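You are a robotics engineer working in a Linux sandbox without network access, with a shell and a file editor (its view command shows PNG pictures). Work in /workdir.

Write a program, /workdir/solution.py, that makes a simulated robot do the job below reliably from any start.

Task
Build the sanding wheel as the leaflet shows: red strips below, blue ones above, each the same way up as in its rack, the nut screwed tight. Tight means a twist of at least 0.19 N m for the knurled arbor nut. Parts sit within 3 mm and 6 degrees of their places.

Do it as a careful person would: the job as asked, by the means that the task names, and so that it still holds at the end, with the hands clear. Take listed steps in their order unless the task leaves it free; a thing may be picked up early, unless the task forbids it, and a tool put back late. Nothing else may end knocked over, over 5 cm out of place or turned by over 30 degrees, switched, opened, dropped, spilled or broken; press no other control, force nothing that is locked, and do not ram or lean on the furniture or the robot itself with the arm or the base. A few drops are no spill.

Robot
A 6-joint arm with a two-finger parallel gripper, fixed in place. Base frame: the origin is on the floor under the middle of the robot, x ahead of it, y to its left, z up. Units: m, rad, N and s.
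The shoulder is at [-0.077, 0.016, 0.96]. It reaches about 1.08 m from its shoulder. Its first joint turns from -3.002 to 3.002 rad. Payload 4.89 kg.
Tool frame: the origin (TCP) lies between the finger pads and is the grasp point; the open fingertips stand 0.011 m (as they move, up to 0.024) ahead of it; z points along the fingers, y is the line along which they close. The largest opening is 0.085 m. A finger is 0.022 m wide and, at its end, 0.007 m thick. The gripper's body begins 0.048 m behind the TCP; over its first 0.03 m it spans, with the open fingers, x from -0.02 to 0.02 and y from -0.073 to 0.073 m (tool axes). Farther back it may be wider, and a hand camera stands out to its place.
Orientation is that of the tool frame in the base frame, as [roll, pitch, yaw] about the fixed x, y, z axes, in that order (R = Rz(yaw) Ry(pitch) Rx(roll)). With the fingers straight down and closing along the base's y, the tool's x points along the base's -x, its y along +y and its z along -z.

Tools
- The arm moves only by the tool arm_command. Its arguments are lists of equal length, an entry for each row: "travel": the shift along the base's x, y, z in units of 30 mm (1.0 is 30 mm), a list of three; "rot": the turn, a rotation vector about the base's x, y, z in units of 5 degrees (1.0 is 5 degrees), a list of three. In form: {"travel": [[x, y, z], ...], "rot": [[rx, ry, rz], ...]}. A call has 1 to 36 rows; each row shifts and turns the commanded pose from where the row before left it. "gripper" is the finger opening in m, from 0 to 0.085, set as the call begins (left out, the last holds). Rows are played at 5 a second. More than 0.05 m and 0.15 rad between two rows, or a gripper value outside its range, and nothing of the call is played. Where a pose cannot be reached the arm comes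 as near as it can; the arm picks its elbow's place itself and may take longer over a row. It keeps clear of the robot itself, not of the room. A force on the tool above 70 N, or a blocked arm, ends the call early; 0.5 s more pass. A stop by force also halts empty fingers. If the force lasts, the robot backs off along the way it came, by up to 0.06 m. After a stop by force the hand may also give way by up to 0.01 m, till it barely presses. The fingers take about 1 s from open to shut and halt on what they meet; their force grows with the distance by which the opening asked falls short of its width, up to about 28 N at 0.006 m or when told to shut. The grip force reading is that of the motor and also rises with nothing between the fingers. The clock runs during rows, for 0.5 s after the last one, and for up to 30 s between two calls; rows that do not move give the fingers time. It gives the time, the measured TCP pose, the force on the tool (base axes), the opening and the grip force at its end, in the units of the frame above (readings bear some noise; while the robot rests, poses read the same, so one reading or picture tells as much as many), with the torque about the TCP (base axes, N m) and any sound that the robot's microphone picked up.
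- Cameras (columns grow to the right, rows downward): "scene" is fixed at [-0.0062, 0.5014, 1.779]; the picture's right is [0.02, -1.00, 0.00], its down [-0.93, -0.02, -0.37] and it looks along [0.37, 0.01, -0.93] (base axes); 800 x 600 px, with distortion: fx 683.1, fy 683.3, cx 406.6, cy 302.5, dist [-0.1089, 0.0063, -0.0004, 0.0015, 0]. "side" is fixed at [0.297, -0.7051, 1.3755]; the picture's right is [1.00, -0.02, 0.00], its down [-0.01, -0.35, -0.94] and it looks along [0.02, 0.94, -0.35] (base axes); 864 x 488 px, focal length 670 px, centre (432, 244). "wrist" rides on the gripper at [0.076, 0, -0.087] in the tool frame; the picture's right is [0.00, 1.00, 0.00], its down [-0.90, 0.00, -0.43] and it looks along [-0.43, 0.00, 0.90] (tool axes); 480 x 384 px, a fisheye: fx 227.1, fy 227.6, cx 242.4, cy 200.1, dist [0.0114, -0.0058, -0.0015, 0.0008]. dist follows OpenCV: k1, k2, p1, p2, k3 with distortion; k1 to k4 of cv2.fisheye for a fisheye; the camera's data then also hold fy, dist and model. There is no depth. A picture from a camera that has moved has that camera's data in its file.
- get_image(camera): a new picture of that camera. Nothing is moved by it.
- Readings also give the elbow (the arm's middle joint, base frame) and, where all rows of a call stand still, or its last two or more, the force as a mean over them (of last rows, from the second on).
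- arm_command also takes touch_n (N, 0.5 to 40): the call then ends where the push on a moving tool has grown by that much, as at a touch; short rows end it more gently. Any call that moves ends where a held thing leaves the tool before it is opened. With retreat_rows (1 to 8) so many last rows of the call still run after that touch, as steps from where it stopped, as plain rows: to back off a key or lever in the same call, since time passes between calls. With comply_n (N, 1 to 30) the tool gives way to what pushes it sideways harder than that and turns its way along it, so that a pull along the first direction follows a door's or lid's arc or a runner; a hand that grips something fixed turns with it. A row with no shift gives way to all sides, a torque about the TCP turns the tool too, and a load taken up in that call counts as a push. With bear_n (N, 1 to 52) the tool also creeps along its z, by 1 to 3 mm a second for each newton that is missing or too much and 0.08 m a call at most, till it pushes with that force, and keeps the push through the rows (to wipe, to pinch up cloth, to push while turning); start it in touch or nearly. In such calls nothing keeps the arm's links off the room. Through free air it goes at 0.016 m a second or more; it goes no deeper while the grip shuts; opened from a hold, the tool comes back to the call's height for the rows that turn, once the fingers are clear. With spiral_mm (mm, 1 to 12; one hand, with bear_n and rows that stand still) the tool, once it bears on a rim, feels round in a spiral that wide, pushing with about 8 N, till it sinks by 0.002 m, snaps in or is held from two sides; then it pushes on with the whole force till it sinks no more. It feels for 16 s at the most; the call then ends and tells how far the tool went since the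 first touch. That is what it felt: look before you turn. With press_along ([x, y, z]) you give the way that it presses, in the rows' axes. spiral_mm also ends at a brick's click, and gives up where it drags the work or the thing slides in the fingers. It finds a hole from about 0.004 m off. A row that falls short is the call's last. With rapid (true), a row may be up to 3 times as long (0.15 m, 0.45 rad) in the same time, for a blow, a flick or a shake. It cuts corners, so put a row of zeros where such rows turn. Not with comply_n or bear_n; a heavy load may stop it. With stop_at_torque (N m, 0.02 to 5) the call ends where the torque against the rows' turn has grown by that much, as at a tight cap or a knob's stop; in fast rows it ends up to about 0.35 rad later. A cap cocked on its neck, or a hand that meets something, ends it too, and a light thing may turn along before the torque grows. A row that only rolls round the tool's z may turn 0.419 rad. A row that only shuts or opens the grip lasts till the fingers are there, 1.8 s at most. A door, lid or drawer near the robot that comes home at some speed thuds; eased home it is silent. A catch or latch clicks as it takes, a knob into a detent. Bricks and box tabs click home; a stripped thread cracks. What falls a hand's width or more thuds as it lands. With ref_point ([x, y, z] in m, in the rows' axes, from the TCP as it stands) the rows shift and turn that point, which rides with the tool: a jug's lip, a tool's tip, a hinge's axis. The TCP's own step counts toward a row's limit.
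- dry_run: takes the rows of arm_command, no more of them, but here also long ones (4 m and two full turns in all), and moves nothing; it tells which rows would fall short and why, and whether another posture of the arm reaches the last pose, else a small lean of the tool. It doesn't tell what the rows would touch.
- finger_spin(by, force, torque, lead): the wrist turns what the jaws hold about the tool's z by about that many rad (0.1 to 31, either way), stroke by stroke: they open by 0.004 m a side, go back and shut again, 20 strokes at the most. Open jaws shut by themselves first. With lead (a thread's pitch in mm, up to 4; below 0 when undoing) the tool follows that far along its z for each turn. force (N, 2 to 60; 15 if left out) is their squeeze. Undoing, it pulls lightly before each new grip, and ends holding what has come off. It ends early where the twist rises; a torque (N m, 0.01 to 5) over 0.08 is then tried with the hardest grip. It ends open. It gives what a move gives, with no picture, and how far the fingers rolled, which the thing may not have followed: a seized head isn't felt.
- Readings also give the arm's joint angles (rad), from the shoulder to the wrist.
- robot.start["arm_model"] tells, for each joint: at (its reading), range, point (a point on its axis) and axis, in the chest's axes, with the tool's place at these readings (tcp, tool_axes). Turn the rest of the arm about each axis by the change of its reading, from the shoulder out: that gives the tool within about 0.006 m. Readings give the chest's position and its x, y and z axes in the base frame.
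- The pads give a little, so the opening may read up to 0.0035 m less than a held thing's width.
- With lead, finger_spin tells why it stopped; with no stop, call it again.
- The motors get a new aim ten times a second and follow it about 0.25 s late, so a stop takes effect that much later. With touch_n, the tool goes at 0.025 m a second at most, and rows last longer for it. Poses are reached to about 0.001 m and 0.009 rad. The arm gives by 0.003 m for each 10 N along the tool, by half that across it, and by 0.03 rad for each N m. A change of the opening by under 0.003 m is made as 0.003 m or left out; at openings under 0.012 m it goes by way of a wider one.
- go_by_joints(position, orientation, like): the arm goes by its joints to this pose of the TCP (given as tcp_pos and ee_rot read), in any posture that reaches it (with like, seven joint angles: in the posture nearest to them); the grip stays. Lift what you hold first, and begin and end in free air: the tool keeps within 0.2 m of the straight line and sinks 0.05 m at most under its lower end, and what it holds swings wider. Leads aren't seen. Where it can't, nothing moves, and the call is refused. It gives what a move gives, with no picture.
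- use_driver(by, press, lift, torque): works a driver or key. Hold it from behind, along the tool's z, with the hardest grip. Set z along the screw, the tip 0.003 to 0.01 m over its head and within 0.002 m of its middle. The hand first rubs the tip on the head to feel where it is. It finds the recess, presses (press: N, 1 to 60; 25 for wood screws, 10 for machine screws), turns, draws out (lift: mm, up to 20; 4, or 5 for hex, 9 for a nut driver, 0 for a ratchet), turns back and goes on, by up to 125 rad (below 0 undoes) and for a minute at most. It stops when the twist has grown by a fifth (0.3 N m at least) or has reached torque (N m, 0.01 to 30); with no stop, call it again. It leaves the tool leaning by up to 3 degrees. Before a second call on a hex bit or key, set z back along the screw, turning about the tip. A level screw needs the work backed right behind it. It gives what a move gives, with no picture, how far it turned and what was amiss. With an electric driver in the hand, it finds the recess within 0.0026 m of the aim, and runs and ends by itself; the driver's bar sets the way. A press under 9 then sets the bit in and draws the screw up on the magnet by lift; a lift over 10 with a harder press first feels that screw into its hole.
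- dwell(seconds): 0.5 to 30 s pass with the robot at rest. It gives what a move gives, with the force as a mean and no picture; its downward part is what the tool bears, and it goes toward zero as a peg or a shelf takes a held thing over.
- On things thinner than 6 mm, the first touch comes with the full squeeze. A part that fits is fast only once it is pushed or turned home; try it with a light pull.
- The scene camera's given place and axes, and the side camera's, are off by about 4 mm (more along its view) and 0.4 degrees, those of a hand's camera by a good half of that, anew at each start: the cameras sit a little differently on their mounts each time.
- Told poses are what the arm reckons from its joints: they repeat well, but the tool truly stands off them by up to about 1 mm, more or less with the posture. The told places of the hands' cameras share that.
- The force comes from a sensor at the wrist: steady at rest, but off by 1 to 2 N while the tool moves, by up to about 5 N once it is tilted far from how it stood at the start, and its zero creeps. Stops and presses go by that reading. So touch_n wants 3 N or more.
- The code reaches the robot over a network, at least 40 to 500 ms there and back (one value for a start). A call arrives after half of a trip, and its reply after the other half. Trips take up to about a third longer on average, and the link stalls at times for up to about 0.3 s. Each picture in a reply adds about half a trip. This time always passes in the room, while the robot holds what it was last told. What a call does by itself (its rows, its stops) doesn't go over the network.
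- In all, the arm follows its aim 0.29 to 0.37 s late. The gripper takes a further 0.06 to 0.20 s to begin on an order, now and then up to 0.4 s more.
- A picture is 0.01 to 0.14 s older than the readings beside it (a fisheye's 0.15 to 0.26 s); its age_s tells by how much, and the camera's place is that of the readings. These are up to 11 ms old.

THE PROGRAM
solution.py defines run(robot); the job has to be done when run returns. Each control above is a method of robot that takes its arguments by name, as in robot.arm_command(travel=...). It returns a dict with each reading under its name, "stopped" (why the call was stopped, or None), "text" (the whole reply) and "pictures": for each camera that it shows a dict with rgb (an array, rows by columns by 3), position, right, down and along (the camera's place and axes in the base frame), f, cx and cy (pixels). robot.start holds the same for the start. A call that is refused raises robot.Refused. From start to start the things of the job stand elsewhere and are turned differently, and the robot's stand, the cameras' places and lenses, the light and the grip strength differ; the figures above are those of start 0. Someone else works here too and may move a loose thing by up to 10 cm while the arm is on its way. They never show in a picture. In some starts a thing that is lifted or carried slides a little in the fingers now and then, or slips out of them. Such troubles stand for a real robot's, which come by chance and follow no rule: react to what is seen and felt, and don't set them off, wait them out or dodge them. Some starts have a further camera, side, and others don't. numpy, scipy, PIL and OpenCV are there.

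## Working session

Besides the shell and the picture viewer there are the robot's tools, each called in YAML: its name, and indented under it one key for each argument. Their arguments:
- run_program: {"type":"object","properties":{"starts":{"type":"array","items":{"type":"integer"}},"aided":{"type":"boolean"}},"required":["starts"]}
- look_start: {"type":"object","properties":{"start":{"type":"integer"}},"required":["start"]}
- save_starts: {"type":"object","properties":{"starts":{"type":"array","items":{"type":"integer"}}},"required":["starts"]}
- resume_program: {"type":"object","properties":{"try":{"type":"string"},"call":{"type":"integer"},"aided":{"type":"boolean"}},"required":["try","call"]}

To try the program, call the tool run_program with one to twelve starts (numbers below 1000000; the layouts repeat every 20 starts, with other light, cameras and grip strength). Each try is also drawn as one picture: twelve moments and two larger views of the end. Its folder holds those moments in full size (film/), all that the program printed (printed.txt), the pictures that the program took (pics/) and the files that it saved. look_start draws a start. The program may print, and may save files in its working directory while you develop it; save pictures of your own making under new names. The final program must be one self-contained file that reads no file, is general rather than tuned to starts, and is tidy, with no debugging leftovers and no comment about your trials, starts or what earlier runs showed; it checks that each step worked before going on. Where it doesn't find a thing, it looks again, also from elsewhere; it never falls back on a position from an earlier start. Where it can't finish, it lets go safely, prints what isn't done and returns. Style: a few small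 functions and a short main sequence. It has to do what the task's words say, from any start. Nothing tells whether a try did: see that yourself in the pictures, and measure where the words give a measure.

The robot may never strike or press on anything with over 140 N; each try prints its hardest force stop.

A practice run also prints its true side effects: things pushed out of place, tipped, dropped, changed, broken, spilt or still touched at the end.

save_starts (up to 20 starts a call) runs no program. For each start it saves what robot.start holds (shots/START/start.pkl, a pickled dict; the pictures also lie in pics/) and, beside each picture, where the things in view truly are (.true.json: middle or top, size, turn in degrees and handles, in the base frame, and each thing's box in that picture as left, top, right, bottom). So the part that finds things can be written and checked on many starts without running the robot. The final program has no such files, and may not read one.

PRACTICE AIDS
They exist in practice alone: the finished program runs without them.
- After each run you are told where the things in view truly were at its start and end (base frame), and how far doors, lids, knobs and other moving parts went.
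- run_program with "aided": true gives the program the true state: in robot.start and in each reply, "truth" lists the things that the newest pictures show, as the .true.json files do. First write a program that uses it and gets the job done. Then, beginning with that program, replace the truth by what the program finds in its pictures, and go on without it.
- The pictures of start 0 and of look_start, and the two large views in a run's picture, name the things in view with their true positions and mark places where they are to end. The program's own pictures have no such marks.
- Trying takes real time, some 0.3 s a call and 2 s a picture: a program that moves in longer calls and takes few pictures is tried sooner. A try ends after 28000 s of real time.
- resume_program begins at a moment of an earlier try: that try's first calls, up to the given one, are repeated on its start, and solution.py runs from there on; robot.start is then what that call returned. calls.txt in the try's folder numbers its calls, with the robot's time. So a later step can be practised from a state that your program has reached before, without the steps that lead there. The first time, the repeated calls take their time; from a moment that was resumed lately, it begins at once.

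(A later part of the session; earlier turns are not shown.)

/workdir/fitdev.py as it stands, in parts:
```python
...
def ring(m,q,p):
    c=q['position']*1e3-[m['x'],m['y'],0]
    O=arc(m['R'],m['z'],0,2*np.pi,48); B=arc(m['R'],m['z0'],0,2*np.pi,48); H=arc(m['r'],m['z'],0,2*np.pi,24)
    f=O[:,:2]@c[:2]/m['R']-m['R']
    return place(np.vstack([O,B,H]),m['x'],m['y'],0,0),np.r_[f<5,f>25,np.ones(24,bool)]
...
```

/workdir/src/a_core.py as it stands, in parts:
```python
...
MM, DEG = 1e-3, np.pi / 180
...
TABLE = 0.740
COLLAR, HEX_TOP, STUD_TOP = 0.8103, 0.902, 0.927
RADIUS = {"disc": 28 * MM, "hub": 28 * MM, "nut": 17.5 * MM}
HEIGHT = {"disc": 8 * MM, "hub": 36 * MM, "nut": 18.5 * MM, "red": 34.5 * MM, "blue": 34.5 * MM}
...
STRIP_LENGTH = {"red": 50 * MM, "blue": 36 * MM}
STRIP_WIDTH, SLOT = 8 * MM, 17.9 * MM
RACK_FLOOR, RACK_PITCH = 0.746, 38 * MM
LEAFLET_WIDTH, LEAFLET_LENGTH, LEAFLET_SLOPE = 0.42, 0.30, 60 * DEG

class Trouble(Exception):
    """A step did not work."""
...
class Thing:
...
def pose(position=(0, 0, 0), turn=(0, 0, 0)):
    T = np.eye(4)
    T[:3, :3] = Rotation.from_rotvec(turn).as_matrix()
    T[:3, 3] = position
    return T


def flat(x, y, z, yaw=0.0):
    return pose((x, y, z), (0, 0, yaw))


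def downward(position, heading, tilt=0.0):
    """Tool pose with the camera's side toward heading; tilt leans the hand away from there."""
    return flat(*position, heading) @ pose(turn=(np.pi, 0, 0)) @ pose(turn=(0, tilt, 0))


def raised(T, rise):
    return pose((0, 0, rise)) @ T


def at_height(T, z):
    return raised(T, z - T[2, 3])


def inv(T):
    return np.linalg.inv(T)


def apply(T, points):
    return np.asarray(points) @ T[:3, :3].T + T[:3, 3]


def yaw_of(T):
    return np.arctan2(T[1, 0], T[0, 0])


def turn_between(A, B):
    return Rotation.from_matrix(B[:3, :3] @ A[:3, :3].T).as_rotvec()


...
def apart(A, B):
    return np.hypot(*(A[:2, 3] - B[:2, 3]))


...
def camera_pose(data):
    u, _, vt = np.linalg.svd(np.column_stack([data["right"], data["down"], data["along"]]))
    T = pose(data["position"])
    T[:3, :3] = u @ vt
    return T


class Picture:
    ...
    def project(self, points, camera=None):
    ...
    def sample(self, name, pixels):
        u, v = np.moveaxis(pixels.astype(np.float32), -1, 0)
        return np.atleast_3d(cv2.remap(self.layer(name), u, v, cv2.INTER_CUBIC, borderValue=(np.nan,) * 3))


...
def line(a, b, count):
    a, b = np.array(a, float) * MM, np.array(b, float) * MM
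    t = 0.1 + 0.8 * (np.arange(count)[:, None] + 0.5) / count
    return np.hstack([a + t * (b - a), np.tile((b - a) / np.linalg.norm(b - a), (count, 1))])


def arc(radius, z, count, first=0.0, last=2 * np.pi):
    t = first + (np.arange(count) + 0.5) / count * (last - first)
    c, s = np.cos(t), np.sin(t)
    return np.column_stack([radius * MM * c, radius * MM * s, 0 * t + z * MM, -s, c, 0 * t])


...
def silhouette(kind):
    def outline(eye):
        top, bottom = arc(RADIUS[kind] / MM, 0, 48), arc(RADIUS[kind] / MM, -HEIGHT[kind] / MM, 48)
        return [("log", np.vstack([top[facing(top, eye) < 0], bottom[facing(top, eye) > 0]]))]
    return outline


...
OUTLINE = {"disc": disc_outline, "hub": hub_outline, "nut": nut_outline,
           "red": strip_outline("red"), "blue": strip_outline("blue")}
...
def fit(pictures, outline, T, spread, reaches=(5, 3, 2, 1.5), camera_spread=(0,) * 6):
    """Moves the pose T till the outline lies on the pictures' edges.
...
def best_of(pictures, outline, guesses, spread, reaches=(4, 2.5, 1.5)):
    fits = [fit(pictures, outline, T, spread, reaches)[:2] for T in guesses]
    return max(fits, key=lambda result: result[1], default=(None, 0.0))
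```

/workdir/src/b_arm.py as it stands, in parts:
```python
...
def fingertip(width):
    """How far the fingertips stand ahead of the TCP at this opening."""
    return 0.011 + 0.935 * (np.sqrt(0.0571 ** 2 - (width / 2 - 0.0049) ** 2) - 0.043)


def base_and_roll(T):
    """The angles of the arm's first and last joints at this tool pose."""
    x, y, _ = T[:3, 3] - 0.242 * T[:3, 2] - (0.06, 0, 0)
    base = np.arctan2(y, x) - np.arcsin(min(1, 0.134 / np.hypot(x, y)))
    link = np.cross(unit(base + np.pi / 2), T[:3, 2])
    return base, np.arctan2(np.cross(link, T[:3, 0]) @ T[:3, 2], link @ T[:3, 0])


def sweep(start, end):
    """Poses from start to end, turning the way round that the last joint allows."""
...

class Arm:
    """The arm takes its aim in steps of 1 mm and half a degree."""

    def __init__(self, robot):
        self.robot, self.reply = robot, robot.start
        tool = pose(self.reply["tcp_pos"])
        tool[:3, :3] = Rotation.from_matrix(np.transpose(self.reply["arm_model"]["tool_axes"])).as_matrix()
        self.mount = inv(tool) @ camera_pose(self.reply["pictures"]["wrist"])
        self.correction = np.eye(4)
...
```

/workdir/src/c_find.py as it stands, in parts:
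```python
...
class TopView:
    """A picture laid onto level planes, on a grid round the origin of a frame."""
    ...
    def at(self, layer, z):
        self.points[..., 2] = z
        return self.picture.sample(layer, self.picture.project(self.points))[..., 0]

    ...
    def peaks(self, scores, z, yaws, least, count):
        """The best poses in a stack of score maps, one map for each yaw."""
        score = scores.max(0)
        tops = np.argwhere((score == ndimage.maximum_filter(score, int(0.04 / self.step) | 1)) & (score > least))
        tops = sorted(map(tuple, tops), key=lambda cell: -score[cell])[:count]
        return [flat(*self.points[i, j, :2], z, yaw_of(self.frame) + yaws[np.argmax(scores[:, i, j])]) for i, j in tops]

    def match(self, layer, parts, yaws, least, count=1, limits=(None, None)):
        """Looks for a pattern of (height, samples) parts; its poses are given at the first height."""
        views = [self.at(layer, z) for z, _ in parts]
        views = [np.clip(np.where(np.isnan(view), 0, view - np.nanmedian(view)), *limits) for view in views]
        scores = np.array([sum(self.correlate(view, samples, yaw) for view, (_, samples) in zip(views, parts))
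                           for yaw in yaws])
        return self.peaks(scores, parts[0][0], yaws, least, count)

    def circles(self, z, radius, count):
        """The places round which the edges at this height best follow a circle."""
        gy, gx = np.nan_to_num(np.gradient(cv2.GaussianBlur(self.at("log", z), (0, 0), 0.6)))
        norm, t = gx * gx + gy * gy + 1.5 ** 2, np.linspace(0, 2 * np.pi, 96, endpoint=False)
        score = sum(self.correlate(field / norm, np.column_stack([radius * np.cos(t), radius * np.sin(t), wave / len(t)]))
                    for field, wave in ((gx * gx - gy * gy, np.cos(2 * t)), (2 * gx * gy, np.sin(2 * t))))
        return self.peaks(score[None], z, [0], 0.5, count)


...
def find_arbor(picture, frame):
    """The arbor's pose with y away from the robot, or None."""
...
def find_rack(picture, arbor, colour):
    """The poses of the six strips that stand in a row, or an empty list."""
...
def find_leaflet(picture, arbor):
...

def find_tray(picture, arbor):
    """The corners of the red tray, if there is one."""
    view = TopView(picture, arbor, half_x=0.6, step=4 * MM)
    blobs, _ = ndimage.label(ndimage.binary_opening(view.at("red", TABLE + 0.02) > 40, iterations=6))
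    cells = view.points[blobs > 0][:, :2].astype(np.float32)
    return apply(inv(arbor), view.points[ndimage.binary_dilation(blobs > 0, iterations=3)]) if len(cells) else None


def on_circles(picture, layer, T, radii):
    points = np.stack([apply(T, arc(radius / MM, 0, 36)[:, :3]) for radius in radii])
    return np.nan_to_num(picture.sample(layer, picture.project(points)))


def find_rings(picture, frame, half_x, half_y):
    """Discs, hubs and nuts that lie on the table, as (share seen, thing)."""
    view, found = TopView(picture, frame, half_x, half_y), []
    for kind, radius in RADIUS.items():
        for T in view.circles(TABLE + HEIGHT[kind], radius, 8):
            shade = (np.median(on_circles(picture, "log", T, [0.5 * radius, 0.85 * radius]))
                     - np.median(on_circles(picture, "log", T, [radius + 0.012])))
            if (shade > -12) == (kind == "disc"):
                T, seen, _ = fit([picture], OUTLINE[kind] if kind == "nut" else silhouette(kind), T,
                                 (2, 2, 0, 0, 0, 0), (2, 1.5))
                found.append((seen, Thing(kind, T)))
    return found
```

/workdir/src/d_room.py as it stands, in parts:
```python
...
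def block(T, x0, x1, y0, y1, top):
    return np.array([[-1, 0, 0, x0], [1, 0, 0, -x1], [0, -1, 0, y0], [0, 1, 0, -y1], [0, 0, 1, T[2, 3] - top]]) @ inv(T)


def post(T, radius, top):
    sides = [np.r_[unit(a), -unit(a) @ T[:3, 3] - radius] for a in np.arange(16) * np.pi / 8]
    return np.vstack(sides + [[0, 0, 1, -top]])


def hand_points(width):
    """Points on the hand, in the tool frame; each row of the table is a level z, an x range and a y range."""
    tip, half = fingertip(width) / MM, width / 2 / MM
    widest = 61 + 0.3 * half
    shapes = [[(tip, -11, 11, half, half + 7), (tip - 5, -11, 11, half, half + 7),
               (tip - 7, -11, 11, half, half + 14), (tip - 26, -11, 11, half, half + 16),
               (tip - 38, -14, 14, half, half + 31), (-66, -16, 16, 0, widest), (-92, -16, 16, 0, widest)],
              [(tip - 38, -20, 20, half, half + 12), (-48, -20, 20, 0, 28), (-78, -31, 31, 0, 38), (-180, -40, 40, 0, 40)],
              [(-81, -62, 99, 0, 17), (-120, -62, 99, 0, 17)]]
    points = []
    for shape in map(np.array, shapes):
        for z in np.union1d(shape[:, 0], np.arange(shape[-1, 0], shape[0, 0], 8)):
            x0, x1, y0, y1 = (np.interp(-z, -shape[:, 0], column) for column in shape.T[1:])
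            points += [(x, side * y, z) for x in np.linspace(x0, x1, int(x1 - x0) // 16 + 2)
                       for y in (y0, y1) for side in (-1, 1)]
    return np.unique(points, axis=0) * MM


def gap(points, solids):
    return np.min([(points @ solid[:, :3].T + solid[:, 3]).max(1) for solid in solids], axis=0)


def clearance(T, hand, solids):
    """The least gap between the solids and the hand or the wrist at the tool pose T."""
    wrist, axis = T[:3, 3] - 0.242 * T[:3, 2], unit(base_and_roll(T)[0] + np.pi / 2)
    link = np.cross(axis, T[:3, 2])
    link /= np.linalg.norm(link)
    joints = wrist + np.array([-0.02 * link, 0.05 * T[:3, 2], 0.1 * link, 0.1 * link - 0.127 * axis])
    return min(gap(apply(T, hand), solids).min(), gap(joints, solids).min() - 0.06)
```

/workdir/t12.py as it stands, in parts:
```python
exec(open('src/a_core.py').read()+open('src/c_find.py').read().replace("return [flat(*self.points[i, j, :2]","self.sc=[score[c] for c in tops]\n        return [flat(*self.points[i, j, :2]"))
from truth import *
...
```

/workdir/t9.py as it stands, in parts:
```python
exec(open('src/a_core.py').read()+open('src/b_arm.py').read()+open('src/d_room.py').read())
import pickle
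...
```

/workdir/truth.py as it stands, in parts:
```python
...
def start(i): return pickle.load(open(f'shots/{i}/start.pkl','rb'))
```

```bash
cd /workdir && python3 - <<'EOF'
s=open('src/c_find.py').read()
s=s.replace('''        """The best poses in a stack of score maps, one map for each yaw."""''','''        """The best (score, pose) in a stack of score maps, one map for each yaw."""''')
s=s.replace('''        return [flat(*self.points[i, j, :2], z, yaw_of(self.frame) + yaws[np.argmax(scores[:, i, j])]) for i, j in tops]''','''        return [(score[i, j], flat(*self.points[i, j, :2], z, yaw_of(self.frame) + yaws[np.argmax(scores[:, i, j])]))
                for i, j in tops]''')
s=s.replace('''        return self.peaks(scores, parts[0][0], yaws, least, count)''','''        return [T for _, T in self.peaks(scores, parts[0][0], yaws, least, count)]''')
s=s.replace('''The places round which the edges at this height best follow a circle."""''','''(score, pose) of the places round which the edges at this height best follow a circle."""''')
s=s[:s.index('def find_tray')]+'''def find_tray(picture, arbor):
    """The least and greatest x and y, in the arbor's frame, of each wide red thing."""
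    view = TopView(picture, arbor, half_x=0.6, step=4 * MM)
    blobs, count = ndimage.label(ndimage.binary_opening(view.at("red", TABLE + 0.02) > 40, iterations=8))
    areas = [apply(inv(arbor), view.points[blobs == k + 1]) for k in range(count)]
    return [np.column_stack([area.min(0) - 0.012, area.max(0) + 0.012])[:2].ravel() for area in areas]


def on_circles(picture, layer, T, radii):
    points = np.stack([apply(T, arc(radius / MM, 0, 36)[:, :3]) for radius in radii])
    return np.nan_to_num(picture.sample(layer, picture.project(points)))


def find_rings(picture, frame, half_x, half_y):
    """Discs, hubs and nuts that lie on the table, as (score, thing)."""
    view, found = TopView(picture, frame, half_x, half_y), []
    for kind, radius in RADIUS.items():
        for roundness, T in view.circles(TABLE + HEIGHT[kind], radius, 8):
            shade = (np.median(on_circles(picture, "log", T, [0.5 * radius, 0.85 * radius]))
                     - np.median(on_circles(picture, "log", T, [radius + 0.012])))
            if (shade > -12) == (kind == "disc"):
                T, seen, _ = fit([picture], silhouette(kind), T, (2, 2, 0, 0, 0, 0), (2, 1.5))
                found.append((roundness + seen, Thing(kind, T)))
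    return [(score, thing) for score, thing in found if score > 1]


def refit(picture, thing, spread=5):
    """The exact pose of a thing that stands about where it is thought to, or None."""
    yaws = np.arange(0, 60, 15) * DEG if thing.kind == "hub" else [0]
    turn = 0 if thing.kind in ("disc", "nut") else 8
    T, seen = best_of([picture], OUTLINE[thing.kind], [thing.pose @ flat(0, 0, 0, yaw) for yaw in yaws],
                      (spread, spread, 0, 0, 0, turn), (7, 4, 2.5, 1.5))
    note("refit", thing.kind, seen, inv(thing.pose) @ T)  #dbg
    return T if seen > 0.5 else None
'''
open('src/c_find.py','w').write(s)

s=open('src/b_arm.py').read()
s=s[:s.index('class Arm:')]+'''def rows_along(poses):
    return np.array([np.r_[B[:3, 3] - A[:3, 3], turn_between(A, B)] for A, B in zip(poses, poses[1:])])


def as_arguments(rows):
    return {"travel": (rows[:, :3] / 0.03).tolist(), "rot": (rows[:, 3:] / (5 * DEG)).tolist()}


class Arm:
    STEP = np.repeat([MM, DEG / 2], 3)  # the arm takes its aim in these steps

    def __init__(self, robot):
        self.robot, self.reply = robot, robot.start
        tool = pose(self.reply["tcp_pos"])
        tool[:3, :3] = Rotation.from_matrix(np.transpose(self.reply["arm_model"]["tool_axes"])).as_matrix()
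        self.mount = inv(tool) @ camera_pose(self.reply["pictures"]["wrist"])
        self.correction = np.eye(4)
        self.held = None  # a thing with its pose in the tool frame

    @property
    def tool(self):
        T = pose(self.reply["tcp_pos"])
        T[:3, :3] = Rotation.from_euler("xyz", self.reply["ee_rot"]).as_matrix()
        return T

    @property
    def width(self):
        return self.reply["width"]

    def look(self, camera="wrist"):
        data = self.robot.get_image(camera=camera)["pictures"][camera]
        picture = Picture(data, self.correction if camera == "wrist" else np.eye(4))
        picture.tool = camera_pose(data) @ inv(self.mount)
        keep(self, picture)  #dbg
        return picture

    def play(self, rows, rest=2, **options):
        """Plays rows of (shift, turn); tells whether they ran to their end."""
        rows = np.vstack([np.reshape(rows, (-1, 6)), np.zeros((rest, 6))])
        for first in range(0, len(rows), 36):
            self.reply = self.robot.arm_command(**as_arguments(rows[first:first + 36]), **options)
            trace(self)  #dbg
            if self.reply["stopped"] or "out of reach" in self.reply["text"]:
                return False
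        return True

    def reaches(self, poses):
        rows = rows_along([poses[round(k)] for k in np.linspace(0, len(poses) - 1, min(len(poses), 37))])
        return "every row is in reach" in self.robot.dry_run(**as_arguments(rows))["text"]

    def move(self, change, step=0.03, **options):
        """Shifts and turns by whole steps, along a straight line."""
        change = np.round(change / self.STEP) * self.STEP
        count = int(max(np.linalg.norm(change[:3]) / step, np.linalg.norm(change[3:]) / 0.13) + 0.999) or 1
        return self.play([change / count] * count, **options)

    def go(self, target, **options):
        return self.move(rows_along([self.tool, target])[0], **options)

    def rise(self, height, **options):
        return self.move(np.r_[0, 0, height, 0, 0, 0], **options)

    def grip(self, width):
        self.play([], rest=3, gripper=width)
'''
open('src/b_arm.py','w').write(s)

s=open('src/d_room.py').read()
s+='''

def solid_of(thing):
    T = thing.pose
    if thing.kind in RADIUS:
        return post(T, RADIUS[thing.kind], T[2, 3])
    return block(T, 0, STRIP_LENGTH[thing.kind], -STRIP_WIDTH / 2, STRIP_WIDTH / 2, T[2, 3])


def points_of(thing):
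    """Points round the top and the bottom of a thing."""
    if thing.kind in RADIUS:
        top = arc(RADIUS[thing.kind] / MM, 0, 12)[:, :3]
    else:
        top = np.array([(x, y, 0) for x in np.linspace(0, STRIP_LENGTH[thing.kind], 4) for y in (-4 * MM, 4 * MM)])
    return apply(thing.pose, np.vstack([top, top - (0, 0, HEIGHT[thing.kind])]))


def span(kind):
    """The width of a thing between the fingers."""
    return 2 * RADIUS[kind] if kind in RADIUS else STRIP_WIDTH


def opening(kind):
    return span(kind) + 0.013


def grasp_pose(thing, heading, tilt):
    """A strip is taken upright with the camera over its head; a ring from any side, with the hand tilted."""
    if thing.kind not in RADIUS:
        return thing.pose @ downward((0.0235, 0, 0.007), np.pi)
    depth = {"disc": 0.0068, "hub": 0.016, "nut": 0.0155}[thing.kind]
    along = -0.011 * tilt / (50 * DEG)
    lowest = thing.pose[:3, 3] - (0, 0, depth - (along + 0.011) * np.sin(tilt))
    return downward(lowest, heading, tilt) @ pose((-along, 0, -fingertip(span(thing.kind))))


def rating(T, hand, solids):
    """How good a tool pose is; above zero, the hand is clear and the last joint within its range."""
    roll = abs(base_and_roll(T)[1])
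    return min(clearance(T, hand, solids) - 0.002, 0.012) * (1 - 0.1 * roll) if roll < 171 * DEG else -1


def grasps(thing, solids, tilts):
    """The clear (heading, tilt) for taking a thing, the best first."""
    hand = hand_points(opening(thing.kind))
    solids = [solid for solid in solids if gap(thing.pose[None, :3, 3], [solid])[0] < 0.35]
    ways = list(itertools.product(np.arange(0, 360, 10) * DEG, tilts)) if thing.kind in RADIUS else [(0, 0)]
    ratings = [rating(grasp_pose(thing, *way), hand, solids) for way in ways]
    return [ways[k] for k in np.argsort(ratings)[::-1] if ratings[k] > 0]


def route(start, end, hand, solids, detour):
    """Up, across as low as is clear, and down; by way of the detour's place where it has to turn in a tight spot."""
    for turn_at in ([], [end], [start]):
        stops = [start] + [pose(detour - T[:3, 3]) @ T for T in turn_at] + [end]
        for z in np.arange(max(start[2, 3], end[2, 3]), 1.16, 0.012):
            level = [at_height(T, z) for T in stops]
            across = [T for A, B in zip(level, level[1:]) for T in sweep(A, B)]
            least = min(0.012, *(clearance(at_height(T, 1.3), hand, solids) - 0.002 for T in (start, end)))
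            if all(clearance(T, hand, solids) > least for T in across):
                return sweep(start, level[0]) + across + sweep(level[-1], end)
    return None
'''
open('src/d_room.py','w').write(s)
EOF
cat > src/e_bench.py <<'EOF'


# ---------------------------------------------------------------- the work place

def wheel_places(arbor, racks):
    """Where the parts go, in the leaflet's order; the slots farthest from a rack are filled first."""
    places, z = [], COLLAR - TABLE
    for kind in ("disc", "hub", "red", "disc", "hub", "blue", "disc", "nut"):
        if kind in RADIUS:
            z += HEIGHT[kind]
            places.append(Thing(kind, arbor @ flat(0, 0, z)))
        else:
            slots = [arbor @ flat(0, 0, z - HEIGHT["hub"] + HEIGHT[kind], k * np.pi / 3) @ flat(SLOT, 0, 0) for k in range(6)]
            places += [Thing(kind, T) for T in sorted(slots, key=lambda T: -apart(T, racks[kind][2]))]
    return places


class Bench:
    """What is known of the work place: what stands fast, what lies loose and what is on the wheel."""

    def __init__(self, arbor):
        self.arbor, self.loose, self.places, self.built, self.pictures = arbor, [], [], 0, []
        self.fixed = [block(arbor, -0.032, 0.032, -0.032, 0.032, TABLE + 0.042),
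                      block(arbor, -0.054, 0.054, -0.012, 0.012, TABLE + 0.012),
                      post(arbor, 0.023, COLLAR), post(arbor, 0.0093, HEX_TOP + 0.004), post(arbor, 0.006, STUD_TOP)]

    def solids(self, without=None, built=None):
        things = self.places[:self.built if built is None else built] + self.loose
        return self.fixed + [solid_of(thing) for thing in things if thing is not without]

    def read_layout(self, picture):
        """Takes the racks, the leaflet and the tray from a picture; tells whether they were found."""
        racks = {colour: find_rack(picture, self.arbor, colour) for colour in STRIP_LENGTH}
        leaflet = find_leaflet(picture, self.arbor)
        if leaflet is None or not all(racks.values()):
            return False
        self.places = wheel_places(self.arbor, racks)
        for colour, strips in racks.items():
            self.loose += [Thing(colour, T) for T in strips]
            middle = strips[2] @ flat(STRIP_LENGTH[colour] / 2, RACK_PITCH / 2, 0)
            self.fixed.append(block(middle, -0.036, 0.036, -0.116, 0.116, TABLE + 0.015))
        half, top = LEAFLET_WIDTH / 2 + 0.003, TABLE + LEAFLET_LENGTH * np.sin(LEAFLET_SLOPE)
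        face = np.array([0, -np.sin(LEAFLET_SLOPE), np.cos(LEAFLET_SLOPE), -0.003]) @ inv(leaflet)
        back = (inv(self.arbor) @ leaflet)[1, 3] + 0.2
        self.fixed += [np.vstack([block(leaflet, -half, half, -0.003, 1, top), face]), block(self.arbor, -2, 2, back, 1, 2)]
        self.fixed += [block(self.arbor, *area, TABLE + 0.03) for area in find_tray(picture, self.arbor)]
        self.fixed += [block(self.arbor, x, x + 1, -0.2, 1, top) for x in (-1 - KIT_REACH, KIT_REACH)]
        return True

    def in_sight(self, picture, thing):
        foot = at_height(thing.pose, TABLE + 0.005)[:3, 3]
        return gap(np.linspace(foot, picture.camera[:3, 3], 100), self.fixed + [solid_of(t) for t in self.places[:self.built]]).min() > 0

    def read_rings(self, pictures):
        """Lists the discs, hubs and the nut anew, each from the picture that shows it best."""
        self.pictures, found, rings = pictures, [], []
        for picture in pictures:
            x = np.clip(apply(inv(self.arbor), picture.camera[:3, 3])[0], -0.2, 0.2)
            found += [(score, thing) for score, thing in find_rings(picture, self.arbor @ flat(x, 0, 0), 0.2, 0.3)
                      if self.in_sight(picture, thing)]
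        for score, thing in sorted(found, key=lambda entry: -entry[0]):
            free = all(apart(thing.pose, ring.pose) > RADIUS[thing.kind] + RADIUS[ring.kind] - 0.008 for ring in rings)
            if free and sum(ring.kind == thing.kind for ring in rings) < self.needed(thing.kind):
                rings.append(thing)
                note("ring", thing.kind, score, inv(self.arbor) @ thing.pose)  #dbg
        self.loose = rings + [thing for thing in self.loose if thing.kind not in RADIUS]

    def needed(self, kind):
        return sum(place.kind == kind for place in self.places[self.built:])

    def is_bare(self, T):
        """Whether the table round T looked bare, and of one colour with the rest, in the nearest picture."""
        picture = min(self.pictures, key=lambda picture: apart(picture.camera, T))
        usual = np.median(on_circles(picture, "rgb", self.arbor @ flat(0, -0.1, 0), [0.04, 0.06, 0.08]), axis=(0, 1))
        ratios = on_circles(picture, "rgb", at_height(T, TABLE), np.arange(0.005, 0.045, 0.005)) / usual
        ratios = ndimage.uniform_filter(ratios, (2, 3, 1))
        return np.abs(ratios - 1).max() < 0.3 and np.ptp(ratios, axis=2).max() < 0.12

    def spare_places(self, thing):
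        """Free places on the table for a thing, from which it can be taken once the wheel is built."""
        solids, found = self.solids(thing, len(self.places)), []
        for x, y in itertools.product(np.arange(-0.3, 0.31, 0.02), np.arange(-0.17, 0.07, 0.02)):
            T = self.arbor @ flat(x, y, 0, np.pi / 2)
            room = gap(T[None, :3, 3], solids)[0]
            if room > 0.04 and np.hypot(x, y) > 0.14 and np.hypot(*T[:2, 3]) > 0.43:
                found.append((min(room, 0.075) - 0.05 * apart(T, thing.pose), T))
        for _, T in sorted(found, key=lambda entry: -entry[0]):
            if self.is_bare(T):
                place = Thing(thing.kind, T @ flat(-STRIP_LENGTH.get(thing.kind, 0) / 2, 0, HEIGHT[thing.kind]))
                if grasps(place, solids, [TILT[thing.kind]]):
                    yield place
EOF
cat > src/f_moves.py <<'EOF'


# ---------------------------------------------------------------- looking round

def travel(arm, bench, target, without=None, **options):
    """Goes to the target on a clear way; tells whether there was one."""
    hand = hand_points(max(arm.width, options.get("gripper", 0)))
    if arm.held:
        hand = np.vstack([hand, points_of(arm.held)])
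    poses = route(arm.tool, target, hand, bench.solids(without), (bench.arbor @ flat(0, -0.05, 0))[:3, 3])
    if poses is None or not arm.reaches(poses):
        note("no way", poses is None, target)  #dbg
        return False
    if not arm.play(rows_along(poses), **options):
        raise Trouble("the arm was stopped on its way")
    return True


def overview(frame, x=0.0, y=0.05):
    return frame @ downward((x, y, 0.36), -np.pi / 2)


def locate_arbor(arm):
    """Finds the arbor with the scene camera, or else with the wrist camera from several places."""
    scene = Picture(arm.robot.start["pictures"]["scene"])
    eye, sight = scene.camera[:3, 3], scene.camera[:3, 2]
    aim = eye + sight * (TABLE - eye[2]) / sight[2]
    frame = flat(*aim, np.arctan2(aim[1], aim[0]) - np.pi / 2)
    guess = find_arbor(scene, frame)
    frame = frame if guess is None else guess
    for x, y in ((0, 0.05), (0.15, 0), (-0.15, 0)):
        arm.play(rows_along(sweep(arm.tool, overview(frame, x, y))), gripper=0.085)
        arbor = find_arbor(arm.look(), frame)
        if arbor is not None:
            return arbor
    raise Trouble("the arbor was not found")


def measure_arbor(arm, arbor):
    """Views from all round give both the arbor's exact place and how the wrist camera sits on its mount."""
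    pictures = []
    for heading, height in ((-90, 0.29), (30, 0.205), (-30, 0.205), (-90, 0.205), (-150, 0.205), (-210, 0.205)):
        if not arm.play(rows_along(sweep(arm.tool, arbor @ downward((0, 0, height), heading * DEG)))):
            raise Trouble("the arm could not go round the arbor")
        pictures.append(arm.look())
    arm.rise(0.1)
    arbor, seen, arm.correction = fit(pictures, arbor_outline, arbor, (5, 5, 0, 0, 0, 3), (8, 5, 3, 2, 1.5, 1.5),
                                      (2, 2, 4, 0.3, 0.3, 0.3))
    note("arbor", seen, arbor, arm.correction)  #dbg
    if seen < 0.6:
        raise Trouble("the arbor could not be measured")
    return arbor


def survey(arm, bench):
    """Looks the bench over from three places, and from three others if something is missing."""
    pictures = []
    for views in (((0, 0.05), (-0.2, 0.05), (0.2, 0.05)), ((0.27, 0.12), (0.08, 0.14), (-0.1, 0.14), (-0.3, 0.12))):
        for x, y in views:
            if travel(arm, bench, overview(bench.arbor, x, y), gripper=0.085):
                pictures.append(arm.look())
        if bench.places or any(bench.read_layout(picture) for picture in pictures):
            bench.read_rings(pictures)
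            if all(sum(thing.kind == kind for thing in bench.loose) == bench.needed(kind) for kind in RADIUS):
                return
    if not bench.places:
        raise Trouble("the racks or the leaflet were not found")


# ---------------------------------------------------------------- taking and putting down

def take(arm, bench, thing, tilts):
    """Grips a loose thing and lifts it a little; tells whether it could be reached."""
    for way in grasps(thing, bench.solids(thing), tilts)[:12]:
        if travel(arm, bench, raised(grasp_pose(thing, *way), 0.04), gripper=opening(thing.kind)):
            break
    else:
        return False
    note("take", thing.kind, np.array(way) / DEG)  #dbg
    found = refit(arm.look(), thing)
    if found is None:
        raise Trouble(f"the {thing.kind} part is not where it was")
    thing.pose = found
    arm.go(raised(grasp_pose(thing, *way), 0.04))
    if not arm.go(grasp_pose(thing, *way), step=0.005, touch_n=8):
        raise Trouble(f"the fingers met something beside the {thing.kind} part")
    arm.grip(0)
    arm.held = Thing(thing.kind, inv(arm.tool) @ thing.pose)
    bench.loose.remove(thing)
    arm.rise(0.02, step=0.01)
    check_grip(arm)
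    return True


def check_grip(arm, picture=None):
    """Makes sure that the thing is still held, and sees how it lies between the fingers."""
    kind = arm.held.kind
    if abs(arm.width - span(kind) + 0.001) > 0.003:
        arm.held = None
        raise Trouble(f"the {kind} part is not in the fingers")
    picture = picture or arm.look()
    spread = {"disc": (3, 3, 1, 0, 0, 0), "nut": (3, 3, 1, 0, 0, 0), "hub": (3, 3, 1, 0, 0, 5)}.get(kind, (1, 1, 1, 1, 2, 2))
    T, seen, _ = fit([picture], OUTLINE[kind], picture.tool @ arm.held.pose, spread)
    note("held", kind, seen, inv(arm.held.pose) @ inv(picture.tool) @ T)  #dbg
    if seen > 0.4:
        arm.held.pose = inv(picture.tool) @ T


def carry(arm, bench, place, hover):
    """Brings the held thing to so far above its place, turned the way that leaves the hand most room."""
    kind, hand = place.kind, hand_points(opening(place.kind))
    count = {"disc": 24, "nut": 24, "hub": 6}.get(kind, 1)
    turned = [place.pose @ flat(0, 0, 0, 2 * np.pi * k / count) for k in range(count)]
    solids = bench.solids()
    for T in sorted(turned, key=lambda T: -rating(T @ inv(arm.held.pose), hand, solids))[:4]:
        note("carry", kind, rating(T @ inv(arm.held.pose), hand, solids))  #dbg
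        if travel(arm, bench, raised(T, hover) @ inv(arm.held.pose)):
            return T
    raise Trouble(f"there is no way to the {kind} part's place")


def lower(arm, target, force, step=0.005):
    """Lowers the held thing toward its target till it bears; tells how far above the target it ends."""
    arm.rise(target[2, 3] - (arm.tool @ arm.held.pose)[2, 3] - 0.003, step=step, touch_n=force)
    note("lower", arm.held.kind, inv(target) @ arm.tool @ arm.held.pose)  #dbg
    return (arm.tool @ arm.held.pose)[2, 3] - target[2, 3]


def let_go(arm, rise=0.03):
    arm.grip(opening(arm.held.kind))
    arm.held = None
    arm.rise(rise, step=0.015)


def put_aside(arm, bench):
    """Stands the held thing on a free place of the table."""
    place = next(bench.spare_places(Thing(arm.held.kind, arm.tool @ arm.held.pose)), None)
    if place is None:
        raise Trouble("there is no free place on the table")
    target = carry(arm, bench, place, 0.02)
    check_grip(arm)
    arm.go(raised(target, 0.02) @ inv(arm.held.pose))
    lower(arm, target, 6)
    bench.loose.append(Thing(place.kind, target))
    let_go(arm)


def move_aside(arm, bench, thing):
    note("aside", thing.kind, inv(bench.arbor) @ thing.pose)  #dbg
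    if not take(arm, bench, thing, np.array([0, 12, 24, 35]) * DEG):
        return False
    put_aside(arm, bench)
    return True


def fetch(arm, bench, kind):
    """Takes the part of this kind that is nearest to the arbor, having moved what it would shut in."""
    for _ in range(8):
        things = sorted(bench.loose, key=lambda thing: apart(thing.pose, bench.arbor))
        wanted = next((thing for thing in things if thing.kind == kind), None)
        if wanted is None:
            raise Trouble(f"no {kind} part was found")
        wheel = bench.fixed + [solid_of(place) for place in bench.places[:bench.built + 1]]
        shut_in = [thing for thing in things if thing is not wanted and apart(thing.pose, bench.arbor) < 0.16
                   and not grasps(thing, wheel, [0, TILT[thing.kind]])]
        if any(move_aside(arm, bench, thing) for thing in shut_in):
            continue
        if take(arm, bench, wanted, [TILT[kind]]):
            return
        if not any(move_aside(arm, bench, thing) for thing in sorted(things, key=lambda t: apart(t.pose, wanted.pose))[:3]):
            break
    raise Trouble(f"the {kind} part cannot be reached")


# ---------------------------------------------------------------- building

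def over_stud(arm, bench, place):
    """Holds the ring just over the stud; returns its place, turned as it is held."""
    hover = STUD_TOP + 0.004 + HEIGHT[place.kind] - place.pose[2, 3]
    target = carry(arm, bench, place, hover)
    check_grip(arm)
    arm.go(raised(target, hover) @ inv(arm.held.pose))
    note("over", inv(target) @ arm.tool @ arm.held.pose)  #dbg
    return target


def slide_on(arm, bench, place):
    """Puts a disc or a hub onto the arbor."""
    target = over_stud(arm, bench, place)
    if lower(arm, target, 12) > 0.003:
        raise Trouble(f"the {place.kind} did not go down")
    let_go(arm)
    T, seen, _ = fit([arm.look()], OUTLINE[place.kind], target, (1, 1, 2, 0, 0, 3 * (place.kind == "hub")))
    note("placed", seen, inv(target) @ T)  #dbg


def aim_foot(arm, target, offset):
    """Brings the held strip's foot over its slot, closer than the arm's steps by tilting the hand a little."""
    foot = np.array([0, 0, -HEIGHT[arm.held.kind]])
    options = np.array(list(itertools.product(*[(-1, 0, 1)] * 2, [0], *[(-1, 0, 1)] * 2, [0]))) * arm.STEP

    def miss(change):
        T = pose(arm.tool[:3, 3] + change[:3]) @ pose(turn=change[3:]) @ pose(-arm.tool[:3, 3]) @ arm.tool
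        T = inv(target) @ T @ arm.held.pose
        x, y, _ = apply(T, foot) / MM
        return np.linalg.norm([x - offset, 0.3 * y, *(0.25 * turn_between(np.eye(4), T)[:2] / DEG)])

    arm.go(target @ inv(arm.held.pose))
    for _ in range(4):
        best = min(options, key=miss)
        if miss(np.zeros(6)) < miss(best) + 0.1:
            break
        arm.move(best)
    note("aim", offset, apply(inv(target) @ arm.tool @ arm.held.pose, foot) / MM)  #dbg


def insert(arm, bench, place):
    """Slides a strip down its slot in the hub."""
    hub = next(thing for thing in bench.places[bench.built::-1] if thing.kind == "hub")
    height = HEIGHT["hub"] + 0.002
    beside = place.pose @ flat(0.045, 0, height + 0.002)
    if not travel(arm, bench, beside @ inv(arm.held.pose)):
        raise Trouble("there is no way to the slot")
    for offset in (0, 0.6, -0.6, 1.2, -1.2):
        picture = arm.look()
        check_grip(arm, picture)
        T, seen, _ = fit([picture], hub_outline, hub.pose, (1, 1, 0, 0, 0, 4))
        note("hub", seen, inv(hub.pose) @ T)  #dbg
        target = T @ inv(hub.pose) @ place.pose
        aim_foot(arm, raised(target, height), offset)
        arm.rise(-0.008, step=0.001, touch_n=4)
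        note("entry", inv(target) @ arm.tool @ arm.held.pose)  #dbg
        if (arm.tool @ arm.held.pose)[2, 3] < target[2, 3] + height - 0.0065 and lower(arm, target, 8) < 0.002:
            let_go(arm, 0.025)
            return
        arm.go(raised(target, height + 0.002) @ inv(arm.held.pose), step=0.005)
        arm.go(beside @ inv(arm.held.pose))
    raise Trouble(f"a {place.kind} strip did not go into its slot")


def screw_on(arm, bench, place):
    target = over_stud(arm, bench, place)
    arm.look("side")  #dbg
    lower(arm, target, 5, step=0.002)
    for _ in range(5):
        arm.look("side")  #dbg
        arm.reply = arm.robot.finger_spin(by=31, lead=1.5, torque=0.35)
        print(arm.reply["text"])
        arm.look()
        if "twist" in arm.reply["text"]:
            break
    arm.look("side")  #dbg
    let_go(arm)


FITTING = {"disc": slide_on, "hub": slide_on, "red": insert, "blue": insert, "nut": screw_on}


def run(robot):
    arm = Arm(robot)
    bench = Bench(measure_arbor(arm, locate_arbor(arm)))
    survey(arm, bench)
    for place in bench.places:
        note("STEP", bench.built, place.kind)  #dbg
        for attempt in range(3):
            try:
                fetch(arm, bench, place.kind)
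                FITTING[place.kind](arm, bench, place)
                bench.built += 1
                break
            except Trouble as trouble:
                note("TROUBLE", str(trouble))  #dbg
                if arm.held:
                    return
                arm.rise(0.05)
                survey(arm, bench)
        else:
            return
    travel(arm, bench, overview(bench.arbor))
    arm.look()
EOF
cat > dev.py <<'EOF'


# ---- dev
import pickle, os, builtins
_F=open('notes.txt','w'); _N=[0,0.0]; _P=open('log.pkl','wb')
def _fmt(v):
    if isinstance(v,np.ndarray) and v.shape==(4,4):
        return '[%.1f %.1f %.1f | %.1f %.1f %.1f]'%(*(v[:3,3]/MM),*Rotation.from_matrix(v[:3,:3]).as_euler('xyz',degrees=True))
    if isinstance(v,np.ndarray): return str(np.round(v,2).tolist())
    if isinstance(v,(float,np.floating)): return '%.3f'%v
    return str(v)
def note(*a):
    s='%5.0f p%d '%(_N[1],_N[0])+' '.join(map(_fmt,a)); _F.write(s+'\n'); _F.flush()
    if a[0].isupper() and a[0]!='STEP': builtins.print(s)
def print(*a): note('say',*a)
def keep(arm,picture):
    _N[0]+=1; pickle.dump((_N[0],{k:v for k,v in picture.data.items() if k!='rgb'},cv2.imencode('.png',picture.data['rgb'])[1],picture.camera,picture.tool,arm.held and (arm.held.kind,arm.held.pose),arm.robot.last.get('truth') if hasattr(arm.robot,'last') else None),_P); _P.flush()
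def trace(arm):
    r=arm.reply; _N[1]=r['t']
    extra=[k[:40]+':'+str(r[k])[:100] for k in r if k not in KNOWN and not k.startswith('stopped')]
    if r['stopped'] or extra: note('  reply',(r['stopped'] or '')[:90],extra,'F',r['ft_force'],'w',r['width'])
KNOWN={'stopped', 'text', 't', 'tcp_pos', 'ee_rot', 'ft_force', 'mean force', 'moment', 'width', 'finger_force', 'joint angles', 'elbow', "joints allow a turn about the tool's z of", 'chest position', 'chest axes', 'truth', 'pictures'}
EOF
python3 - <<'EOF'
s=open('/workdir/src/a_core.py').read()
s=s.replace('''LEAFLET_WIDTH, LEAFLET_LENGTH''','''KIT_REACH = 0.44  # farther than this to either side of the arbor stand the things of other jobs
TILT = {"disc": 35 * DEG, "hub": 35 * DEG, "nut": 0, "red": 0, "blue": 0}  # keeps the palm off the stud
LEAFLET_WIDTH, LEAFLET_LENGTH''',1)
open('/workdir/src/a_core.py','w').write(s)
EOF
cat > build.sh <<'EOF'
#!/bin/bash
cd /workdir
if [ "$1" = final ]; then cat src/[a-z]_*.py | grep -v '#dbg' > solution.py; else cat src/[a-z]_*.py dev.py > solution.py; fi
python3 -m py_compile solution.py && wc -l solution.py
EOF
chmod +x build.sh; ./build.sh
cat > lib.py <<'EOF'
import glob,pickle
exec(''.join(open(f).read() for f in sorted(glob.glob('/workdir/src/[a-z]_*.py'))))
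def _fmt(v):
    if isinstance(v,np.ndarray) and v.shape==(4,4):
        return '[%.1f %.1f %.1f | %.1f %.1f %.1f]'%(*(v[:3,3]/MM),*Rotation.from_matrix(v[:3,:3]).as_euler('xyz',degrees=True))
    if isinstance(v,np.ndarray): return str(np.round(v,2).tolist())
    if isinstance(v,(float,np.floating)): return '%.3f'%v
    return str(v)
def note(*a): print(*map(_fmt,a))
def load(run):
    f=open(f'/workdir/runs/{run}/log.pkl','rb'); out={}
    while True:
        try: n,d,png,cam,tool,held,tr=pickle.load(f)
        except EOFError: return out
        d['rgb']=cv2.imdecode(png,1); p=Picture(d); p.camera=cam; p.tool=tool; p.held=held; p.truth=tr; out[n]=p
EOF
cat > t13.py <<'EOF'
exec(open('lib.py').read())
import time
O=pickle.load(open('over.pkl','rb')); HP=pose(turn=(.126*DEG,-.126*DEG,0)); _n=note
for i,(A,c,ds,sc) in O.items():
    note=lambda *a:0
    P=[Picture(d,c@HP) for d in ds]; b=Bench(A); t0=time.time(); b.read_layout(P[0]); b.read_rings(P); t1=time.time()
    s=f'{i} {t1-t0:.1f}s '
    for th in b.loose:
        g=grasps(th,b.solids(th),[TILT[th.kind]]); 
        w=b.fixed+[solid_of(p) for p in b.places[:2 if th.kind=='red' else 10 if th.kind=='blue' else 17]]
        g2=grasps(th,w,[0,TILT[th.kind]])
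        if th.kind in RADIUS or not g or not g2: s+=' %s(%d,%d)%d/%d'%(th.kind,*(inv(A)@th.pose)[:2,3]/MM,len(g),len(g2))
        if not g: s+='!any%d'%len(grasps(th,b.solids(th),np.array([0,12,24,35])*DEG))
    t2=time.time(); sp=[next(b.spare_places(t),None) for t in (b.loose[0],b.loose[-1])]
    print(s,f'{t2-t1:.1f}s',[None if x is None else np.round((inv(A)@x.pose)[:2,3]/MM).tolist() for x in sp],f'{time.time()-t2:.1f}s')
EOF
python3 t13.py
```

```text
1032 solution.py
0 1.2s  disc(-111,-68)28/17 disc(-16,-90)15/6 disc(-219,-58)35/65 nut(115,-72)34/52 hub(-326,-144)20/54 hub(199,-165)34/68 blue(81,2)1/0 1.2s [[-140.0, -130.0], [280.0, -108.0]] 0.3s
1 1.3s  disc(-155,-45)26/54 disc(117,-51)28/37 nut(146,-127)34/68 hub(262,-133)23/57 disc(-330,140)0/20!any35 hub(-10,-135)28/47 blue(71,32)1/0 1.3s [[-140.0, -110.0], [-120.0, -168.0]] 0.3s
2 1.4s  disc(238,-54)22/44 disc(52,-91)18/11 disc(-240,-91)29/61 nut(203,-144)34/68 hub(-102,-50)27/23 hub(-50,-136)29/54 red(-82,16)1/0 blue(79,14)1/0 1.3s [[280.0, -110.0], [140.0, -88.0]] 0.3s
3 1.4s  disc(186,-124)34/63 disc(-323,-92)11/35 disc(-128,-160)31/62 nut(-11,56)0/0!any0 hub(43,-91)22/14 hub(-93,-47)24/14 blue(85,10)1/0 1.5s [[220.0, -70.0], [280.0, -88.0]] 0.3s
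4 1.4s  disc(277,-39)14/31 disc(-91,-86)27/31 disc(-286,-79)23/57 nut(190,-68)34/68 hub(81,-83)27/34 hub(266,-147)24/59 blue(85,22)1/0 1.2s [[160.0, -150.0], [0.0, -168.0]] 0.3s
5 1.4s  disc(-94,-74)28/13 disc(-9,-60)3/0 disc(-142,-170)32/61 hub(131,-106)30/60 hub(43,-141)28/55 nut(175,236)0/0!any15 blue(93,11)1/0 1.5s [[-220.0, -90.0], [240.0, -148.0]] 0.3s
6 1.3s  disc(-326,-120)20/54 disc(254,-130)26/60 disc(-223,-162)34/67 hub(-20,-82)14/7 nut(162,-139)34/68 hub(-134,-114)29/60 blue(108,-20)1/0 blue(71,-12)1/0 1.2s [[60.0, -150.0], [60.0, -168.0]] 0.3s
7 1.4s  disc(-315,-99)17/51 disc(-92,-143)23/58 disc(-11,61)0/0!any0 nut(-66,-60)18/0 hub(-184,-146)34/66 hub(162,-117)30/62 blue(133,-33)1/0 blue(96,-40)1/0 1.5s [[-260.0, -70.0], [60.0, -168.0]] 0.3s
8 1.4s  disc(84,-118)28/51 disc(-246,-39)20/49 disc(257,-138)23/57 nut(166,-148)34/68 hub(-224,-135)35/70 hub(-60,-118)27/41 blue(125,-33)1/0 blue(87,-35)1/0 1.2s [[20.0, -150.0], [-140.0, -88.0]] 0.2s
9 1.3s  disc(-259,-92)27/62 disc(126,-101)28/56 nut(-51,-52)6/0 disc(228,-126)27/61 hub(-139,-77)30/59 blue(125,-18)1/0 blue(87,-15)1/0 1.1s [[-300.0, -150.0], [-40.0, -168.0]] 0.3s
```

```bash
cd /workdir && python3 - <<'EOF'
s=open('src/d_room.py').read()
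s=s.replace('''(-48, -20, 20, 0, 28), (-78, -31, 31, 0, 38), (-180, -40, 40, 0, 40)],
              [(-81, -62, 99, 0, 17), (-120, -62, 99, 0, 17)]]
    points = []''','''(-48, -20, 20, 0, 28), (-84, -20, 20, 0, 42)],
              [(-81, -62, 99, 0, 17), (-120, -62, 99, 0, 17)]]
    points = [tuple(point) for z in range(-84, -180, -12) for point in arc(38.5, z, 24)[:, :3] / MM]''')
open('src/d_room.py','w').write(s)
s=open('src/e_bench.py').read()
s=s.replace("np.arange(0.005, 0.045, 0.005)","np.arange(0.005, 0.052, 0.005)").replace("min(room, 0.075) - 0.05 *","min(room, 0.065) - 0.05 *")
open('src/e_bench.py','w').write(s)
EOF
python3 t13.py | grep -E '^(3|5|7) '; ./build.sh
```

```text
3 1.4s  disc(186,-124)34/63 disc(-323,-92)11/35 disc(-128,-160)31/62 nut(-11,56)0/0!any0 hub(43,-91)22/16 hub(-93,-47)24/14 blue(85,10)1/0 1.4s [[260.0, -110.0], [260.0, -68.0]] 0.3s
5 1.5s  disc(-94,-74)28/13 disc(-9,-60)3/0 disc(-142,-170)32/61 hub(131,-106)30/60 hub(43,-141)28/55 nut(175,236)0/0!any15 blue(93,11)1/0 1.5s [[-180.0, -70.0], [240.0, -128.0]] 0.3s
7 1.4s  disc(-315,-99)17/51 disc(-92,-143)23/58 disc(-11,61)0/0!any0 nut(-66,-60)18/0 hub(-184,-146)34/66 hub(162,-117)30/62 blue(133,-33)1/0 blue(96,-40)1/0 1.4s [[-260.0, -50.0], [60.0, -168.0]] 0.3s
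1032 solution.py
```

run_program:
  starts: [0]
  aided: true

```text
start 0: the program crashed; ended at 4 s after 2 calls; force stops 0; side effects: none; picture: runs/014_start0/film.png
truly, at the start (base frame, m): flange disc middle [0.249, 0.616, 0.744], turned 27.0 degrees; flange disc middle [0.318, 0.532, 0.744], turned 100.0 degrees; flange disc middle [0.37, 0.449, 0.744], turned -15.0 degrees; slotted hub middle [0.112, 0.631, 0.758], turned -23.0 degrees; long sanding strip middle [0.276, 0.728, 0.763], turned 45.0 degrees; long sanding strip middle [0.303, 0.702, 0.763], turned 45.0 degrees; long sanding strip middle [0.33, 0.675, 0.763], turned 45.0 degrees; long sanding strip middle [0.356, 0.648, 0.763], turned 45.0 degrees; long sanding strip middle [0.383, 0.621, 0.763], turned 45.0 degrees; long sanding strip middle [0.41, 0.594, 0.763], turned 45.0 degrees; slotted hub middle [0.462, 0.24, 0.758], turned -13.0 degrees; short sanding strip middle [0.521, 0.459, 0.763], turned 43.0 degrees; short sanding strip middle [0.547, 0.431, 0.763], turned 43.0 degrees; short sanding strip middle [0.573, 0.404, 0.763], turned 43.0 degrees; short sanding strip middle [0.599, 0.376, 0.763], turned 43.0 degrees; short sanding strip middle [0.625, 0.349, 0.763], turned 43.0 degrees
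truly, at the end (base frame, m): flange disc middle [0.249, 0.616, 0.744], turned 27.0 degrees; flange disc middle [0.318, 0.532, 0.744], turned 100.0 degrees; flange disc middle [0.37, 0.449, 0.744], turned -15.0 degrees; slotted hub middle [0.112, 0.631, 0.758], turned -23.0 degrees; long sanding strip middle [0.276, 0.728, 0.763], turned 45.0 degrees; long sanding strip middle [0.303, 0.702, 0.763], turned 45.0 degrees; long sanding strip middle [0.33, 0.675, 0.763], turned 45.0 degrees; long sanding strip middle [0.356, 0.648, 0.763], turned 45.0 degrees; long sanding strip middle [0.383, 0.621, 0.763], turned 45.0 degrees; long sanding strip middle [0.41, 0.594, 0.763], turned 45.0 degrees; slotted hub middle [0.462, 0.24, 0.758], turned -13.0 degrees; short sanding strip middle [0.521, 0.459, 0.763], turned 43.0 degrees; short sanding strip middle [0.547, 0.431, 0.763], turned 43.0 degrees; short sanding strip middle [0.573, 0.404, 0.763], turned 43.0 degrees; short sanding strip middle [0.599, 0.376, 0.763], turned 43.0 degrees; short sanding strip middle [0.625, 0.349, 0.763], turned 43.0 degrees
Traceback (most recent call last):
  File "solution.py", line 991, in run
    bench = Bench(measure_arbor(arm, locate_arbor(arm)))
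                                     ~~~~~~~~~~~~^^^^^
  File "solution.py", line 763, in locate_arbor
    arbor = find_arbor(arm.look(), frame)
                       ~~~~~~~~^^
  File "solution.py", line 371, in look
    keep(self, picture)  #dbg
    ~~~~^^^^^^^^^^^^^^^
  File "solution.py", line 1027, in keep
    _N[0]+=1; pickle.dump((_N[0],{k:v for k,v in picture.data.items() if k!='rgb'},cv2.imencode('.png',picture.data['rgb'])[1],picture.camera,picture.tool,arm.held and (arm.held.kind,arm.held.pose),arm.robot.last.get('truth') if hasattr(arm.robot,'last') else None),_P); _P.flush()
                                                                                                                                                                                                      ^^^^^^^^^^^^^^^^^^
AttributeError: 'function' object has no attribute 'get'
```

```bash
cd /workdir && python3 - <<'EOF'
s=open('src/b_arm.py').read()
s=s.replace('''        data = self.robot.get_image(camera=camera)["pictures"][camera]
''','''        reply = self.robot.get_image(camera=camera)
        data = reply["pictures"][camera]
''').replace("keep(self, picture)","keep(self, picture, reply)")
open('src/b_arm.py','w').write(s)
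s=open('dev.py').read()
s=s.replace("def keep(arm,picture):","def keep(arm,picture,reply):").replace("arm.robot.last.get('truth') if hasattr(arm.robot,'last') else None","reply.get('truth')")
open('dev.py','w').write(s)
EOF
./build.sh; cat > t14.py <<'EOF'
exec(open('lib.py').read())
O=pickle.load(open('over.pkl','rb')); HP=pose(turn=(.126*DEG,-.126*DEG,0)); note=lambda *a:0
for i,kind in ((3,'nut'),(7,'disc')):
    A,c,ds,sc=O[i]; P=[Picture(d,c@HP) for d in ds]; b=Bench(A); b.read_layout(P[0]); b.read_rings(P)
    th=min((t for t in b.loose if t.kind==kind),key=lambda t:apart(t.pose,A)); S=b.solids(th); H=hand_points(opening(kind)); R=[]
    for tilt in (-20,-12,0,12,24,35):
        for h in range(0,360,5):
            T=grasp_pose(th,yaw_of(A)+h*DEG,tilt*DEG); c=[clearance(T,H,[s]) for s in S]; k=np.argmin(c)
            R.append((round(c[k]/MM,1),h,tilt,int(k),np.round(H[np.argmin(gap(apply(T,H),[S[k]]))]/MM).tolist(),round(base_and_roll(T)[1]/DEG)))
    for r in sorted(R)[::-1][:8]: print(i,r)
EOF
python3 t14.py
```

```text
1033 solution.py
3 (np.float64(0.5), 250, 12, 0, [13.0, -49.0, -12.0], 11)
3 (np.float64(-0.6), 255, 12, 3, [70.0, -17.0, -81.0], 7)
3 (np.float64(-1.1), 290, 12, 3, [84.0, 17.0, -112.0], -25)
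3 (np.float64(-1.7), 245, 24, 0, [11.0, -38.0, 14.0], 14)
3 (np.float64(-1.9), 245, 12, 0, [11.0, -38.0, 14.0], 16)
3 (np.float64(-2.2), 250, 24, 7, [-62.0, 17.0, -81.0], 10)
3 (np.float64(-2.5), 290, 24, 7, [-62.0, -17.0, -81.0], -22)
3 (np.float64(-2.9), 305, 12, 0, [11.0, 31.0, 21.0], -39)
7 (np.float64(2.7), 250, 24, 0, [11.0, -42.0, 16.0], 10)
7 (np.float64(2.5), 250, 12, 0, [11.0, -48.0, 9.0], 11)
7 (np.float64(1.3), 255, 24, 3, [99.0, -17.0, -81.0], 6)
7 (np.float64(1.1), 290, 24, 3, [99.0, 17.0, -81.0], -22)
7 (np.float64(1.1), 255, 12, 3, [84.0, -17.0, -112.0], 6)
7 (np.float64(1.0), 275, 24, 3, [99.0, 0.0, -81.0], -10)
7 (np.float64(0.0), 285, 24, 3, [99.0, 0.0, -81.0], -18)
7 (np.float64(-0.3), 305, 24, 3, [99.0, 17.0, -81.0], -35)
```

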